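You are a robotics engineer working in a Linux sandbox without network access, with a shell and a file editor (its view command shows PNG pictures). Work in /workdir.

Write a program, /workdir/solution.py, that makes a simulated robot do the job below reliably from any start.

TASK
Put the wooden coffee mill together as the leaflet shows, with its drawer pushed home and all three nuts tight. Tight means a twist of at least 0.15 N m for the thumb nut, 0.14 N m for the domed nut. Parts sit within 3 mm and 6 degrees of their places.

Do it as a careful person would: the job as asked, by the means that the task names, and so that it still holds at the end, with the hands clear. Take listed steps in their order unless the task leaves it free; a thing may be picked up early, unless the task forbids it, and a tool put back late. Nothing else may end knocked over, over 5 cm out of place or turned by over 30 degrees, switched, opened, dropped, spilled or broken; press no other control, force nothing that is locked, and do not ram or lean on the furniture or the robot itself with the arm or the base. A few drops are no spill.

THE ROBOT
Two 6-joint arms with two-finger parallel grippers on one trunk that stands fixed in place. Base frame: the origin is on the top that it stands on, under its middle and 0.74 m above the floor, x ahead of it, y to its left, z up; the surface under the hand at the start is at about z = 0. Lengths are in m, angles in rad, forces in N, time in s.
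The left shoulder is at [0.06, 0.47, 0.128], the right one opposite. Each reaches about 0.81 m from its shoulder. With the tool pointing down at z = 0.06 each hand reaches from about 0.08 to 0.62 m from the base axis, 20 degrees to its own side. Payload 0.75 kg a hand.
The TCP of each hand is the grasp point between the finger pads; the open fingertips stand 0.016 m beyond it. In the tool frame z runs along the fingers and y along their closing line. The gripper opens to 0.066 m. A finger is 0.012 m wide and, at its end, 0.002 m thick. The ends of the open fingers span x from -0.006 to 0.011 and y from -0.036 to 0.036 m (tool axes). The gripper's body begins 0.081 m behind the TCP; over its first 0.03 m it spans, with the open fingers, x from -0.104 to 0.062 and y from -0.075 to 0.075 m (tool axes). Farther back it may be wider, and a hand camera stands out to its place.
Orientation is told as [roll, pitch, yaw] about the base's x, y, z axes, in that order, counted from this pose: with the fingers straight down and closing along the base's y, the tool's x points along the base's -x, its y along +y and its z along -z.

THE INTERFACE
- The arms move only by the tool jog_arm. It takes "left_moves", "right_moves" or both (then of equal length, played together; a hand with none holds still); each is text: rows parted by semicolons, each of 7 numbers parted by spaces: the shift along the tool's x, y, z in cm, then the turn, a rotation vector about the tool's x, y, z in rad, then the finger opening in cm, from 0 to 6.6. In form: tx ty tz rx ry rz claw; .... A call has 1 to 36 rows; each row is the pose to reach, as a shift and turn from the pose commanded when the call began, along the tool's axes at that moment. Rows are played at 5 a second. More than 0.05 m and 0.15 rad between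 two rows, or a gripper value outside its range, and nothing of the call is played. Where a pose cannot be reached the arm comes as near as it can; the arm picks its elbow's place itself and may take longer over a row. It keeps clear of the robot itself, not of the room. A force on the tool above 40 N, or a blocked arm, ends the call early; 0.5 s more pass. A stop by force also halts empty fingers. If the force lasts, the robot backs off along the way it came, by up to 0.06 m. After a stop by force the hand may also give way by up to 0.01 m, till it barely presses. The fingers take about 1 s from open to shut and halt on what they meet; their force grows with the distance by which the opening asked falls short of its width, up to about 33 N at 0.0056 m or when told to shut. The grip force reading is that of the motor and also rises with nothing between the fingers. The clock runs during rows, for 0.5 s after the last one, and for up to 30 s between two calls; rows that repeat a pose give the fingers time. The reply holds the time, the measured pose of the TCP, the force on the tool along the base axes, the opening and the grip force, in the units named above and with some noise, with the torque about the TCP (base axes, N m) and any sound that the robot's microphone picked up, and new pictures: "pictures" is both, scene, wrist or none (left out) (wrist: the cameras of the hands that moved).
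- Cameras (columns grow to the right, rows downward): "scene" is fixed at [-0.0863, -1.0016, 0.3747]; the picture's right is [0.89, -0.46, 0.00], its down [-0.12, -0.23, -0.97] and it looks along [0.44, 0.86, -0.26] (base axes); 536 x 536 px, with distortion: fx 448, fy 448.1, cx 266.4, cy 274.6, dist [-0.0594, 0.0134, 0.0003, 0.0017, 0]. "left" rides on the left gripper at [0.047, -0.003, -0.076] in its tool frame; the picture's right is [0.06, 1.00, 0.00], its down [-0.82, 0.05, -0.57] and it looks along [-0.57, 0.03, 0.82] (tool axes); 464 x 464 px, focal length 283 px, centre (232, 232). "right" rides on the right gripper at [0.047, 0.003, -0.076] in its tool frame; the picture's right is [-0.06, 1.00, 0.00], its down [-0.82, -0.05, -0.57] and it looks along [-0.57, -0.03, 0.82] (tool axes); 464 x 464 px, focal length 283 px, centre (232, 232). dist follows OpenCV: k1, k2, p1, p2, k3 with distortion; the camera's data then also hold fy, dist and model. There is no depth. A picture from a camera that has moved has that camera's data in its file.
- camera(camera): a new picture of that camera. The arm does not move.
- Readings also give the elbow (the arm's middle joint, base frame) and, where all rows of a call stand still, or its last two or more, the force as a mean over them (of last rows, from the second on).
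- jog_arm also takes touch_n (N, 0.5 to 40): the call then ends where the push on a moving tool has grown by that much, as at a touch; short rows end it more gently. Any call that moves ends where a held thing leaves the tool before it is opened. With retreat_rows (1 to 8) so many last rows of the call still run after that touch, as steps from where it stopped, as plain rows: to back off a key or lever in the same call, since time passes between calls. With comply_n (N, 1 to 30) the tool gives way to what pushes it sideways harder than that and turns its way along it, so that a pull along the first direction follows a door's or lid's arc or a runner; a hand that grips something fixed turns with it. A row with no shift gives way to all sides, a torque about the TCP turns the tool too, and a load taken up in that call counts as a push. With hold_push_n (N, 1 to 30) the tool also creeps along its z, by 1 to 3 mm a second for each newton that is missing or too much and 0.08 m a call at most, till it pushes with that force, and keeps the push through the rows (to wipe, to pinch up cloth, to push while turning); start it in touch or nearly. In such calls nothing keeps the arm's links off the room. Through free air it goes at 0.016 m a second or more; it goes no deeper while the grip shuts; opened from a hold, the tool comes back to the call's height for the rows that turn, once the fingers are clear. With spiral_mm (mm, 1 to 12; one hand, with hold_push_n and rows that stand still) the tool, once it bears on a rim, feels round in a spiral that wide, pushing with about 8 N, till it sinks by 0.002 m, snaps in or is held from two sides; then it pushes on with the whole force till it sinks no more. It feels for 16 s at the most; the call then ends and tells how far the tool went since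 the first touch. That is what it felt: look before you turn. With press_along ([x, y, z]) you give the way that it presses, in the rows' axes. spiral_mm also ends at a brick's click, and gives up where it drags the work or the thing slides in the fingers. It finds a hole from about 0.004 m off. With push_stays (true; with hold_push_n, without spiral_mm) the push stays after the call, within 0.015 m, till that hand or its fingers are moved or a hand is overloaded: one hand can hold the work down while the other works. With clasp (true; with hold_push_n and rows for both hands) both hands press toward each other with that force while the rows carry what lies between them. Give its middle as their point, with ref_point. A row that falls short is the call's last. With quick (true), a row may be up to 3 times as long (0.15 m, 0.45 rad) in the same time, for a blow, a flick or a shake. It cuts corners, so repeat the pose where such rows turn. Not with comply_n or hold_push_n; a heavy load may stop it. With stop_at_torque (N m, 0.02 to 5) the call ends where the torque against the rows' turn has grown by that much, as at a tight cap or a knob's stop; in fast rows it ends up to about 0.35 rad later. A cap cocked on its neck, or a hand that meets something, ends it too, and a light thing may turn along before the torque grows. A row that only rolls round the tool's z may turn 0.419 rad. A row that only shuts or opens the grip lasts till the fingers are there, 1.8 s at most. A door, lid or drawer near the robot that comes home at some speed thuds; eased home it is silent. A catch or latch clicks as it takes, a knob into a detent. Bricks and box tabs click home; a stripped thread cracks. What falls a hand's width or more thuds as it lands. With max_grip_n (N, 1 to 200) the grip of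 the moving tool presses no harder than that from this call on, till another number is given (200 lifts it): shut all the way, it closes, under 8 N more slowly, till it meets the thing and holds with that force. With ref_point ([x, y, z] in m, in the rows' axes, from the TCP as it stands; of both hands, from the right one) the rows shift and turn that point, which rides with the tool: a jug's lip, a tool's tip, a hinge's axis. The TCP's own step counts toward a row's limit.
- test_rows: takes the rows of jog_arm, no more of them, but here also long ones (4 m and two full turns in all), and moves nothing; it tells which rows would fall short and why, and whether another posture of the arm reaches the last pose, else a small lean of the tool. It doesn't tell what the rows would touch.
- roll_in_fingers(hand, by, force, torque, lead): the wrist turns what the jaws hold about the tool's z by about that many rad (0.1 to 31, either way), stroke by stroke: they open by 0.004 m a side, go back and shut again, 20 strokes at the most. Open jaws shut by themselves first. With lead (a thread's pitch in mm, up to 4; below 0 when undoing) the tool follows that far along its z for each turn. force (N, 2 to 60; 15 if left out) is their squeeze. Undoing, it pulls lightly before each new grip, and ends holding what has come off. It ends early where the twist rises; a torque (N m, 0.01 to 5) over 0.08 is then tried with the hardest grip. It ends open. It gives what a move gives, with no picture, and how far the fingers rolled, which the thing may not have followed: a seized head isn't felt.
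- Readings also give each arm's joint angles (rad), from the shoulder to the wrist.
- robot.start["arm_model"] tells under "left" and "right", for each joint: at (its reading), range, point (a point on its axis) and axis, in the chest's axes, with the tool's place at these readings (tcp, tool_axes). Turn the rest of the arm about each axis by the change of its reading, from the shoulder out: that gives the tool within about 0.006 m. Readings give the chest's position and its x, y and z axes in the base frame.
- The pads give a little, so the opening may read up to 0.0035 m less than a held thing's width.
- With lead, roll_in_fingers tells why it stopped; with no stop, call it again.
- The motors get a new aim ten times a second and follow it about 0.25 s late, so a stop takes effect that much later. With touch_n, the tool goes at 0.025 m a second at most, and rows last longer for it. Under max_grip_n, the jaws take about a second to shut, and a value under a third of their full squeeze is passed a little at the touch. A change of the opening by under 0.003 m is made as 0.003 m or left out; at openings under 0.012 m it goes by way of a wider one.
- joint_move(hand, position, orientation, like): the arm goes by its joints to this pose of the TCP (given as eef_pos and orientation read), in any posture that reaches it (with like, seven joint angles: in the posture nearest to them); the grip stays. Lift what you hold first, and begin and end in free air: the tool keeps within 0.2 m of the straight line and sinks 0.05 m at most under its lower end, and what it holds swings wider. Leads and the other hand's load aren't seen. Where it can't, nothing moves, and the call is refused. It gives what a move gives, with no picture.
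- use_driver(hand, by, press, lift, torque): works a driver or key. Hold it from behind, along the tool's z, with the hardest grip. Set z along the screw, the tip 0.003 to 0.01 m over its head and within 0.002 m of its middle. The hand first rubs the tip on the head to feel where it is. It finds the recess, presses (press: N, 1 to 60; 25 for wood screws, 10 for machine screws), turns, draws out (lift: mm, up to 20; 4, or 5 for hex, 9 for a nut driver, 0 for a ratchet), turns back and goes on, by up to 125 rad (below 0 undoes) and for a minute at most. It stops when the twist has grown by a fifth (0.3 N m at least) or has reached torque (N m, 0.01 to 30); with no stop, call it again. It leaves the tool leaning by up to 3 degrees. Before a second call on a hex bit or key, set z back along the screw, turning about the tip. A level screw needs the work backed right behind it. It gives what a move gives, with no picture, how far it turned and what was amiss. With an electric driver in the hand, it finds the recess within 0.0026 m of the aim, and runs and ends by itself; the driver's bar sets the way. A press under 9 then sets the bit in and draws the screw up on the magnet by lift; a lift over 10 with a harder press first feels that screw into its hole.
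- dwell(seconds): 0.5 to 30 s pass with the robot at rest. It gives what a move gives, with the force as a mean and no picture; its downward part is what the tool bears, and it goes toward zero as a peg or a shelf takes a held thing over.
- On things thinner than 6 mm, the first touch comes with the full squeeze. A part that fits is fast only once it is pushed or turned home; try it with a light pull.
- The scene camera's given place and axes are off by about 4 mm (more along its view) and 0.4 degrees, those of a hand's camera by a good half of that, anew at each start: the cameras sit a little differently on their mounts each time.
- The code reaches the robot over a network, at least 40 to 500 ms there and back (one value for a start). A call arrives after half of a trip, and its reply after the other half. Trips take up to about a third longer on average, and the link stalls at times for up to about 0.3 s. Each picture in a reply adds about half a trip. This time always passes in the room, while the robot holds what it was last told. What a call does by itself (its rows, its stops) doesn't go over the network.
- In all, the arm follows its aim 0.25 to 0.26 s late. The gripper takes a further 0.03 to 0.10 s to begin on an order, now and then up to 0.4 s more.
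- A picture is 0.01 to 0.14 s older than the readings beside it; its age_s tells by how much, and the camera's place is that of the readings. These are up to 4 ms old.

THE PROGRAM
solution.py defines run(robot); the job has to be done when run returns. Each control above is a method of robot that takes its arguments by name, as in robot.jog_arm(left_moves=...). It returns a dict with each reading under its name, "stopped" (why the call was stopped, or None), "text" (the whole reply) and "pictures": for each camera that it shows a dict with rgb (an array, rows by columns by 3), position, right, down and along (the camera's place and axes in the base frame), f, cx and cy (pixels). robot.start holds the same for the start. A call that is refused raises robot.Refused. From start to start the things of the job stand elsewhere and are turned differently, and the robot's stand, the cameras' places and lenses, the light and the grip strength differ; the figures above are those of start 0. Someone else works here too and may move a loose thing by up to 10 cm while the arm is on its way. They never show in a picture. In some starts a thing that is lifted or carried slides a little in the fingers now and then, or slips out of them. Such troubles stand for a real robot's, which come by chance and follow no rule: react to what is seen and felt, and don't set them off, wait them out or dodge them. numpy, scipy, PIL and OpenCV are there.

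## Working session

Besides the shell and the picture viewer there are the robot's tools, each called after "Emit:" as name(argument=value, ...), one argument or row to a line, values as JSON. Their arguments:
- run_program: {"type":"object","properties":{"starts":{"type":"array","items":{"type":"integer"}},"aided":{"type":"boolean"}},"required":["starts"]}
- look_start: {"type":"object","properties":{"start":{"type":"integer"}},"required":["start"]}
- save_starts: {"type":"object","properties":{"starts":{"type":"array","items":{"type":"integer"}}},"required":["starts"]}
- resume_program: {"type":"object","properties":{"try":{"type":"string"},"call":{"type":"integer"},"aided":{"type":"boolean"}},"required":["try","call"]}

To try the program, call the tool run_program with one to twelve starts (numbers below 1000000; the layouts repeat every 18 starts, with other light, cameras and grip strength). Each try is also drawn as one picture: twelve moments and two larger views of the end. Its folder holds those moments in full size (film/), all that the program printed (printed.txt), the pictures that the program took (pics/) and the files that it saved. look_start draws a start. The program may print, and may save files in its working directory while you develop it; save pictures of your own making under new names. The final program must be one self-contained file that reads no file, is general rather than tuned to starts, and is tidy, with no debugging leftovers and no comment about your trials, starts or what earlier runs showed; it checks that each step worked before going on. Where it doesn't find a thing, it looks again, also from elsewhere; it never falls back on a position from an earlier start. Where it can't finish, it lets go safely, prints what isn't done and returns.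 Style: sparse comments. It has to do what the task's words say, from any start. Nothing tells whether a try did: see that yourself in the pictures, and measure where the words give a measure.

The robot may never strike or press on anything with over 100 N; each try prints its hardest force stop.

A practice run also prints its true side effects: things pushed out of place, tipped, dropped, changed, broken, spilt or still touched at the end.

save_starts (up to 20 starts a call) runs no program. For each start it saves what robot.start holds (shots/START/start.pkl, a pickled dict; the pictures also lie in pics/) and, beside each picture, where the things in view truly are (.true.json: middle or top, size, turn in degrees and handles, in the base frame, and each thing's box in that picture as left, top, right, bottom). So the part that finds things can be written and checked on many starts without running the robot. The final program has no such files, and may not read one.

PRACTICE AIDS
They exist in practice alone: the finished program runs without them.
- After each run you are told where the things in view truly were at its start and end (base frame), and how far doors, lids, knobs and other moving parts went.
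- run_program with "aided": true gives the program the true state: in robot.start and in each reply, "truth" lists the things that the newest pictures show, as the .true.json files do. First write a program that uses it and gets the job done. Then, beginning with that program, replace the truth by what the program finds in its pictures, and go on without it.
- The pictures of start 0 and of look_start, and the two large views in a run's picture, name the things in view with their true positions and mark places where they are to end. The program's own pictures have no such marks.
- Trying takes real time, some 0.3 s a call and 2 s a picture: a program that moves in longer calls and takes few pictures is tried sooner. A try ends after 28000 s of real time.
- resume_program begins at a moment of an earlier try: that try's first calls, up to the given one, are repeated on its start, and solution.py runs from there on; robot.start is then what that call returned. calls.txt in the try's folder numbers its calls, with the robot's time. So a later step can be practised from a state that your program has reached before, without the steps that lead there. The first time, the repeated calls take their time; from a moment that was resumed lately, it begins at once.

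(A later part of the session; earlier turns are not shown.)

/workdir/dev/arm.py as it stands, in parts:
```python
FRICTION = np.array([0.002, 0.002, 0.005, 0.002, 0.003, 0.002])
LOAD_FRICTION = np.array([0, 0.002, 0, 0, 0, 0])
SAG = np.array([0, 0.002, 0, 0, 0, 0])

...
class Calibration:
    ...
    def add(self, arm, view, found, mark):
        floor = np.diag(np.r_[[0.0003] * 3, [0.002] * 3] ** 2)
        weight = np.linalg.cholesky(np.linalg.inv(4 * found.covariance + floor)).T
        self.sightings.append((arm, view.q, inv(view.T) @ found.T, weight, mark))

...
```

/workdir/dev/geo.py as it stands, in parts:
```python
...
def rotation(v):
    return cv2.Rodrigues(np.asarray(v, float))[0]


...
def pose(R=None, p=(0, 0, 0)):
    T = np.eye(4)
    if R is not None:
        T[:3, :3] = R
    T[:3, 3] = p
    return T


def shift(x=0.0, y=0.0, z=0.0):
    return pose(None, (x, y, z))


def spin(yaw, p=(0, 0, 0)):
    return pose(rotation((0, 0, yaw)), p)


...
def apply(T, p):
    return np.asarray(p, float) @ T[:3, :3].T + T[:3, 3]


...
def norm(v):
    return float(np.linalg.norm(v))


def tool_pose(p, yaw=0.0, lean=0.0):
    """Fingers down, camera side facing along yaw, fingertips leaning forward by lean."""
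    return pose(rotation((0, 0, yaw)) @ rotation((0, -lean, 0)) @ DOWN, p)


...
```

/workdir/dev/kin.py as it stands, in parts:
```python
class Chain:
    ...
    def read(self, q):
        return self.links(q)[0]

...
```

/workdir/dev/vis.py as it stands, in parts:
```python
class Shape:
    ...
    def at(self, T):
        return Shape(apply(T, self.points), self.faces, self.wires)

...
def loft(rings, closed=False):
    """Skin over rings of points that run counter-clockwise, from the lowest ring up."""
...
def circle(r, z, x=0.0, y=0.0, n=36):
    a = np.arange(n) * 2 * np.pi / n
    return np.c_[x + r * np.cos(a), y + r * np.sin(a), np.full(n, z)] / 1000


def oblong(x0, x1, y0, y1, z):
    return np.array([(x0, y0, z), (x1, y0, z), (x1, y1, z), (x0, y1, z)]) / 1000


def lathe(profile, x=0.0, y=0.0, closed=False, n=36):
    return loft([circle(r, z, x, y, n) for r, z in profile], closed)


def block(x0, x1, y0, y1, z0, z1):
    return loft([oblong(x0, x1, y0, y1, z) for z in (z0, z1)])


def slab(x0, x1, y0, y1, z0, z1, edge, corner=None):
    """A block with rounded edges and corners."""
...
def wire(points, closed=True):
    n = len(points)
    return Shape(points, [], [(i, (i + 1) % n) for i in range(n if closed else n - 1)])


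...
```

```bash
cd /workdir/dev; cat > parts.py <<'E'


# Shapes are in mm, with the origin at the middle of the underside. The mill's drawer side is -y.
def prism(half_x, half_y, z0, z1, x=0.0, y=0.0, corner=0.0):
    return np.array([x, y, (z0 + z1) / 2, half_x, half_y, (z1 - z0) / 2, corner]) / 1000


def drum(r, z0, z1, x=0.0, y=0.0):
    return prism(r, r, z0, z1, x, y, r)


def distance(points, solid):
    d = np.abs(points - solid[:3]) - solid[3:6]
    flat = d[:, :2] + solid[6]
    flat = np.linalg.norm(np.maximum(flat, 0), axis=1) + np.minimum(flat.max(1), 0) - solid[6]
    d = np.c_[flat, d[:, 2]]
    return np.linalg.norm(np.maximum(d, 0), axis=1) + np.minimum(d.max(1), 0)


def cloud(solids, step=0.008):
    """Points on the skins of solids."""
    points = []
    for s in solids:
        grid = np.stack(np.meshgrid(*[np.linspace(-h, h, int(2 * h / step) + 2) for h in s[3:6]]), -1).reshape(-1, 3)
        grid = grid[(np.abs(grid) > s[3:6] - 1e-6).any(1)]
        if s[6]:
            grid[:, :2] *= np.minimum(1, s[6] / np.maximum(np.linalg.norm(grid[:, :2], axis=1, keepdims=True), 1e-9))
        points.append(grid + s[:3])
    return np.vstack(points)


def pinch(x, y, z, yaw, lean=0.0):
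    """Tool pose with the pads at x, y and the lowest corner of the fingertips at height z (mm)."""
    T = tool_pose((0, 0, 0), yaw, lean)
    pad, tips = apply(T, (2.5, 0, 11)), apply(T, [(9.7, 0, 15.7), (-1, 0, 15.7)])
    return shift(*np.array([x - pad[0], y - pad[1], z - tips[:, 2].min()]) / 1000) @ T


OPEN = 0.066
CAMERA_TILT = 0.607
HAND = cloud([prism(32.5, 75, -100, -67, -2.5), prism(16, 14, -100, -66, 46), prism(35, 23, -150, -95, -70),
              drum(32, -230, -100)], 0.011)


def hand_points(width):
    s = np.r_[0, 4, 8:64:7]
    finger = [np.c_[x, v, 15.7 - s] for x, v in ((-1 - 0.364 * s, 0.1 * s), (-1 - 0.364 * s, 2 + 0.2 * s),
                                                 (9.7 - 0.4 * s, 0.1 * s), (9.7 + 0.2 * s, 2 + 0.44 * s))]
    finger = np.vstack([np.vstack(finger) / 1000, cloud([prism(28, 16, -67, -50, 4, 20)], 0.011)]) + (0, width / 2, 0)
    return np.vstack([HAND, finger, finger * (1, -1, 1)])


def finger_areas(width):
    """Convex sets of points, in the tool frame, that hold the fingers."""
    blade = [(9.7, -0.3, 15), (-0.9, -0.2, 15.2), (-25, 6.3, -51), (9.7, 2.5, 15), (23, 30, -48), (0, 30, -60)]
    root = [(31.7, 4.5, -50), (32.5, 25, -50), (32, 60, -52), (20, 6, -66), (20, 60, -66)]
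    return [(np.array(p) + (0, width * 500, 0)) * (1, side, 1) / 1000 for p in (blade, root) for side in (1, -1)]


def finger_edges(width):
    lines = [[(9.69, -0.06, 15.67), (-1.04, -0.13, 15.54), (-23.1, 6.09, -45)], [(8.45, 1.23, 17), (16.89, 19.8, -25)],
             [(-14.34, 6.52, -48), (2.51, 1.79, -1.81), (5.39, 3.31, -17)]]
    return total(wire((np.array(line) + (0, width * 500, 0)) * (1, side, 1) / 1000, False)
                 for line in lines for side in (1, -1))


def total(shapes):
    shapes = list(shapes)
    return sum(shapes[1:], shapes[0])


def square(half, z):
    return oblong(-half, half, -half, half, z)


class Part:
    """A piece of the mill. T is its pose, once seen; seat is its place in the frame of the box."""
    name, shape, solids = '', None, []
    hand, width, rest, period = 'right', 0.0, 0.010, 0.0
    seat, lift, entries = np.eye(4), 0.0, ()

    def __init__(self):
        self.T, self.mounted = None, False
        self.points = cloud(self.solids)
        self.middle = (self.points.min(0) + self.points.max(0)) / 2

    def turns(self, step):
        """Turns about its own axis that leave the part looking the same."""
        return np.arange(0, 2 * np.pi - 1e-6, self.period or step)


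class Box(Part):
    name, rest, period = 'box', 0.0, 2 * np.pi
    shape = (slab(-66, 66, -67, 67, 0, 10, 2.7) + block(-54.8, 54.8, -54.8, 54.8, 10, 85)
             + block(-62.9, 62.9, -62.9, 62.9, 85, 95) + wire(circle(20.7, 95))
             + total(lathe([(6.9, 95), (6.9, 134), (2.9, 134), (2.9, 152), (2, 153)], x, n=24) for x in (-50, 50))
             + wire(np.array([(-37.1, -55, 10), (-37.1, -55, 48.2), (37.1, -55, 48.2), (37.1, -55, 10)]) / 1000, False))
    solids = [prism(66, 67, 0, 10), prism(55, 55, 10, 85), prism(63, 63, 85, 95),
              drum(7, 95, 134, -50), drum(7, 95, 134, 50), drum(3, 134, 153, -50), drum(3, 134, 153, 50)]


class Drawer(Part):
    name, hand, width, period = 'drawer', 'left', 0.0033, 2 * np.pi
    shape = (loft([oblong(-36, 36, -37, 63, 0), oblong(-36, 36, -37, 63, 35.6), oblong(-32.7, 32.7, -34, 59.7, 35.6),
                   oblong(-32.7, 32.7, -34, 59.7, 3.5)]) + slab(-43, 43, -43, -37, 0, 42, 1.5)
             + lathe([(4.7, 0), (4.7, 11.3), (8.2, 11.8), (9, 14), (9, 17.5), (7.5, 20)], n=20).at(
                 pose(rotation((np.pi / 2, 0, 0)), (0, -0.043, 0.022))))
    solids = [prism(36, 50, 0, 36, y=13), prism(43, 3, 0, 42, y=-40), prism(9, 10, 13, 31, y=-53)]
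    seat = shift(0, -0.018, 0.010)


class Ring(Part):
    name, hand, width = 'burr ring', 'left', 0.040
    shape = lathe([(20, 0), (20, 20), (27.1, 20), (27.1, 24), (20, 24), (20, 34), (16.5, 34), (15, 0)], closed=True)
    solids = [drum(20, 0, 34), drum(27, 20, 24)]
    seat, entries = shift(z=0.075), (0.020,)

    def grasps(self):
        return [(pinch(0, 0, 25.5, yaw, lean), lean) for yaw in YAWS for lean in LEANS]


class Shaft(Part):
    name, hand, width, rest, period = 'burr shaft', 'left', 0.0112, 0.012, np.pi / 2
    shape = (lathe([(4, 0), (4, 13), (13.2, 13), (13.9, 26), (5.6, 48.7), (5.6, 95.4)], n=24)
             + block(-3.2, 3.2, -3.2, 3.2, 95.4, 114.8) + lathe([(2.4, 114.8), (2.4, 126)], n=12))
    solids = [drum(4, 0, 13), drum(14, 13, 40), drum(5.6, 40, 126)]
    seat, entries = shift(z=0.050), (0.046, 0.012)

    def grasps(self):
        return [(pinch(0, 0, 68, yaw, lean), abs(lean - 0.2)) for yaw in YAWS for lean in LEANS]


class Hopper(Part):
    name, hand, width = 'hopper', 'left', 0.002
    shape = (lathe([(26.8, 0), (26.8, 11), (37.1, 23.6), (38.6, 32.8), (36.9, 32.8), (35, 24), (21, 8.5), (21, 0)], closed=True)
             + wire(circle(35, 24)) + wire(circle(37.2, 23.6)))
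    solids = [drum(27, 0, 15), drum(38.6, 15, 33)]
    seat, entries = shift(z=0.099), (0.077, 0.010)

    def grasps(self):
        return [(spin(yaw) @ pose(rotation((-0.19 * side, 0, 0)), (0, 0.0362 * side, 0.025)) @ pinch(0, 0, 0, 0, lean), lean)
                for yaw in YAWS for lean in LEANS for side in (1, -1)]


class Bridge(Part):
    name, width, rest, period = 'bridge', 0.022, 0.022, np.pi
    shape = (block(-61.3, 61.3, -11, 11, 0, 7) + wire(circle(6.3, 7))
             + total(wire(circle(3.65, 7, x, n=18)) for x in (-50, 50)))
    solids = [prism(61, 11, 0, 7)]
    seat, entries = shift(z=0.134), (0.042, 0.031, 0.019, 0.0114)

    def grasps(self):
        return [(pinch(0, 0, -1, yaw, lean), lean) for yaw in (0, np.pi) for lean in LEANS[:2]]


class ThumbNut(Part):
    name, width = 'thumb nut', 0.022
    shape = lathe([(10.9, 0), (10.9, 11.2), (10.1, 12)]) + wire(circle(3.25, 12, n=18))
    solids = [drum(11, 0, 12)]
    entries = (0.012,)

    def __init__(self, x):
        super().__init__()
        self.seat = shift(x, 0, 0.141)

    def grasps(self):
        return [(tool_pose((0, 0, 0.0172), yaw), 0) for yaw in YAWS]


class Collar(Part):
    name, width, period = 'collar', 0.036, np.pi / 2
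    angles = np.radians(20.5 + np.add.outer(np.arange(12) * 30, (-9.65, -5.5, 5.5, 9.65))).ravel()
    teeth = np.tile((16.3, 18, 18, 16.3), 12)[:, None] * np.c_[np.cos(angles), np.sin(angles), np.zeros(48)] / 1000
    shape = loft([teeth, teeth + (0, 0, 0.009)]) + wire(square(3.8, 9))
    solids = [drum(18, 0, 9)]
    seat, entries = shift(z=0.1454), (0.0306, 0.0194)

    def grasps(self):
        return [(pinch(0, 0, 1.2, yaw), 0) for yaw in np.radians(20.5 + np.arange(12) * 30)]


class Crank(Part):
    name, width, rest, period = 'crank', 0.022, 0.020, 2 * np.pi
    shape = (lathe([(11, 0), (11, 11)]) + wire(square(3.8, 11)) + block(9.5, 92, -5.5, 5.5, 0, 5.2)
             + lathe([(6, 5.2), (6, 10.8), (13, 20.4), (13, 34.6), (10.3, 39.8)], 85, n=24))
    solids = [drum(11, 0, 11), prism(42, 5.5, 0, 5, 50), drum(13, 5, 40, 85)]
    seat, entries = shift(z=0.1544), (0.0216, 0.0104)

    def grasps(self):
        return [(pinch(0, 0, 1.2, yaw, lean), lean) for yaw in (0, np.pi) for lean in LEANS[:2]]


class DomedNut(Part):
    name, width = 'domed nut', 0.022
    shape = lathe([(11, 0), (11, 10), (10, 11), (9.2, 11), (8.6, 13.6), (6.9, 16.3), (4, 18.3), (1, 19)])
    solids = [drum(11, 0, 19)]
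    seat, entries = shift(z=0.1654), (0.0106,)
    grasps = ThumbNut.grasps


YAWS = np.radians(np.arange(0, 360, 15))
LEANS = np.radians([0, 10, 20, 30])
E
python3 - <<'E'
import re
s=open('/workdir/dev/arm.py').read()
s=s.replace("FRICTION = np.array([0.002, 0.002, 0.005, 0.002, 0.003, 0.002])","FRICTION = np.array([0.003, 0.007, 0.006, 0.003, 0.0045, 0.003])")
s=s.replace("LOAD_FRICTION = np.array([0, 0.002, 0, 0, 0, 0])","LOAD_FRICTION = np.array([0, 0.0017, 0, 0, 0, 0])")
s=s.replace("SAG = np.array([0, 0.002, 0, 0, 0, 0])","SAG = np.array([0, 0.0032, 0.0021, 0, 0, 0])")
open('/workdir/dev/arm.py','w').write(s)
E
cat e4.py; cat /workdir/runs/009_start2/out.txt | cut -c1-200 | head -30; cat /workdir/runs/009_start2/calls.txt | head -8 | cut -c1-200
```

```text
def run(robot):
    robot=Spy(robot)
    np.set_printoptions(precision=1,suppress=True,linewidth=250,formatter={'float':lambda v:'%5.1f'%v})
    l,a=Arm(robot,'left'),Arm(robot,'right'); ch=a.chain
    l.move(tool_pose((0.3,0.35,0.25),-0.5))
    G=tool_pose((0.23,-0.05,0.21),1.18); a.move(G)
    a.note(robot.joint_move(hand='right',position=list(G[:3,3]),orientation=list(Rot.from_matrix(G[:3,:3]@DOWN).as_euler('xyz'))))
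    C=[G]
    def send(Ts,**kw):
        o=inv(C[0]); rows=[]
        for T in Ts:
            D=o@T; rows.append(' '.join('%.5f'%v for v in np.r_[D[:3,3]*100,rotvec(D[:3,:3]),6.6]))
        a.note(robot.jog_arm(right_moves='; '.join(rows),**kw)); C[0]=Ts[-1]
        return state()
    def state(): return np.r_[G[:3,:3].T@(ch.read(a.q)[:3,3]-C[0][:3,3])*1000,G[:3,:3].T@np.array(a.reply['right_ft_force'])]
    def show(name,X):
        X=np.array(X); print(name); print(' x',X[:,0]); print(' y',X[:,1]); print(' z',X[:,2]); print('fx',X[:,3]); print('fy',X[:,4])
    T=lambda x=0,y=0,z=0:G@shift(x/1000,y/1000,z/1000)
    send([T(0,10,-10)]*2+[T()]*2)
    show('still rows',[send([T()]*3) for k in range(14)])
    X=[]
    for k in range(14): a.note(robot.dwell(seconds=1.5)); X.append(state())
    show('dwell',X)
    show('same move 10',[send([T(0,10,-25)]*2+[T()]*2) for k in range(24)])
    show('same move slow',[send([T(0,10*s,-25*s) for s in (.5,1,1,.8,.6,.4,.2,.1,0,0)]) for k in range(24)])
    show('same move 4',[send([T(0,4,-25)]*2+[T()]*2) for k in range(24)])
    show('only z',[send([T(0,0,-25)]*2+[T()]*2) for k in range(24)])
    show('ramp y .5',[send([T(0,-0.5*k)]*2) for k in range(24)])
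    dump(robot)
still rows
 x [ -0.3  -0.2  -0.1   0.1   0.2   0.2  -0.1  -0.1  -0.0   0.0   0.0  -0.0  -0.0  -0.1]
 y [  0.4   0.3   0.3   0.1  -0.1  -0.2   0.0  -0.1  -0.1  -0.2  -0.2  -0.3  -0.3  -0.4]
 z [  4.7   5.1   5.4   5.6   5.9   6.1   6.3   6.5   6.7   7.0   7.1   7.3   7.4   7.5]
fx [ -3.2  -2.3  -0.4   0.0   0.5   0.4   0.8   1.4   0.7   1.8   1.3   1.4   0.8   0.9]
fy [  0.7   0.2  -0.6   0.3  -0.5   0.1  -0.7  -0.3   0.5   0.5  -0.3  -1.1   0.0   0.3]
dwell
 x [ -0.1  -0.1  -0.1  -0.2  -0.2  -0.1  -0.1  -0.1  -0.1  -0.1  -0.0   0.1   0.1   0.1]
 y [ -0.5  -0.6  -0.6  -0.7  -0.7  -0.7  -0.7  -0.7  -0.7  -0.8  -0.9  -0.9  -0.9  -0.9]
 z [  7.9   8.0   8.2   8.3   8.4   8.2   8.3   8.4   8.5   8.6   8.9   9.1   9.2   9.3]
fx [  1.6   2.0   1.3   1.0   1.6   0.4   1.2   1.3   2.2  -2.5  -1.5  -1.2  -1.2  -0.6]
fy [ -0.1  -0.3  -0.8  -0.4   0.3  -0.5   0.7   0.7  -0.2   0.4   0.4  -1.0  -0.3   1.1]
same move 10
 x [  0.1   0.0   0.0   0.6   1.6   0.6   0.4  -0.6   0.1   1.0   0.2  -0.8  -2.3  -1.2  -1.3   0.1  -0.5   0.2  -0.3  -1.4  -2.3  -3.6  -3.6  -0.4]
 y [  0.8   1.6  -0.4   1.0   1.5   1.4   0.8   1.8   3.1   2.1   2.4   1.7   2.0   0.0   1.4   1.4   0.9   2.6   1.1  -0.5   1.9   2.7   1.4   1.0]
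 z [  8.5   7.6   7.5   8.6  10.3  10.2  10.0   5.7   7.3   9.8   6.9   3.1   5.8   7.7   6.9  11.1   8.3  11.9  12.4   9.8   6.3   7.5   5.4  12.8]
fx [ -7.4  -6.3  -6.9  -8.8  -9.9  -9.2  -7.3  -6.3  -6.6  -9.9  -6.0  -4.2  -4.4  -6.8  -7.4 -10.0  -8.5  -9.1  -7.8  -7.0  -3.5  -4.5  -6.4 -11.0]
fy [  0.9   1.1   0.3   0.1   0.4   0.3   1.2   0.8   1.2   0.6   0.4   0.1  -0.0   0.6   0.2   0.1   0.9  -0.1   0.4   0.8   0.1   0.4   1.3   0.2]
same move slow
 x [ -0.5  -0.8  -1.6  -1.9  -0.6  -1.6  -1.7  -1.3  -1.0  -1.2  -2.0  -0.7  -1.0  -1.0  -1.0  -1.3  -1.4  -1.6  -1.5  -1.2  -0.9  -2.2  -0.8  -0.8]
 y [  0.4   1.5   1.7   1.1   2.1   0.6   1.2   1.1   1.2   0.9   1.2   0.6   1.4   1.3   1.4   1.1   1.6   0.5  -0.2   1.6   0.4   1.1   1.0   0.8]
 z [ 13.4  11.9  10.8   8.9  10.6   9.4   9.7  10.8  10.5  10.9   8.0  10.6  10.0  10.5  10.5  10.3   8.6   7.8   8.3   8.3  10.1   6.9  10.6  10.6]
fx [-10.4  -9.8  -9.4  -6.9  -9.8  -9.2  -7.2  -9.2  -8.8  -8.1  -7.1  -8.4  -8.3  -8.5  -8.2  -8.5  -8.8  -7.7  -8.9  -7.0  -8.3  -6.4  -8.6  -9.3]
fy [  0.7  -0.3   0.8   0.6   1.0   0.4   1.0   0.2   0.7   1.5   0.3   0.6   0.9   0.4  -0.2  -0.5   0.6   0.9   0.3   0.5   0.2  -0.2   1.0   0.3]
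same move 4
 x [ -1.1   0.0  -0.4   1.4  -0.7  -1.3  -2.0   0.1  -0.4  -0.2   0.9   0.9  -0.9   0.0  -1.2  -1.5  -1.7  -0.5  -1.1  -2.0  -1.1  -0.1  -0.9  -1.1]
 y [  1.4   1.9   0.5   1.5   1.9   2.7   1.2  -0.3   0.4   2.1  -0.5   0.3   1.6   2.4   0.6   0.2  -1.3   2.5  -0.1  -0.2   0.7   2.0   2.1   0.1]
 z [  9.1  12.7  10.8  14.6   9.1   6.4   5.7  12.2  11.9  10.4  13.2  13.5   9.1  12.6   9.8   6.1   5.8   8.6   8.0   6.0   7.9   8.9   5.5   7.8]
fx [ -8.2 -10.1  -8.4 -11.7  -7.8  -7.5  -6.4  -9.9  -8.4  -8.1 -10.9 -11.8  -6.0  -8.8  -5.9  -6.7  -6.1  -8.4  -5.9  -5.4  -6.1  -9.0  -6.5  -7.5]
fy [  0.5   0.7   0.2   1.3   0.4  -0.1  -0.4   0.2   0.0   0.8   0.4   1.1   0.6   0.7   0.9   1.4   0.2   0.1   0.2   0.5   0.7   0.1   0.2  -0.3]
1 3.3 s jog_arm
2 6.7 s jog_arm
3 7.8 s joint_move
4 9.4 s jog_arm
5 10.9 s jog_arm
6 12.4 s jog_arm
7 13.9 s jog_arm
8 15.4 s jog_arm
```

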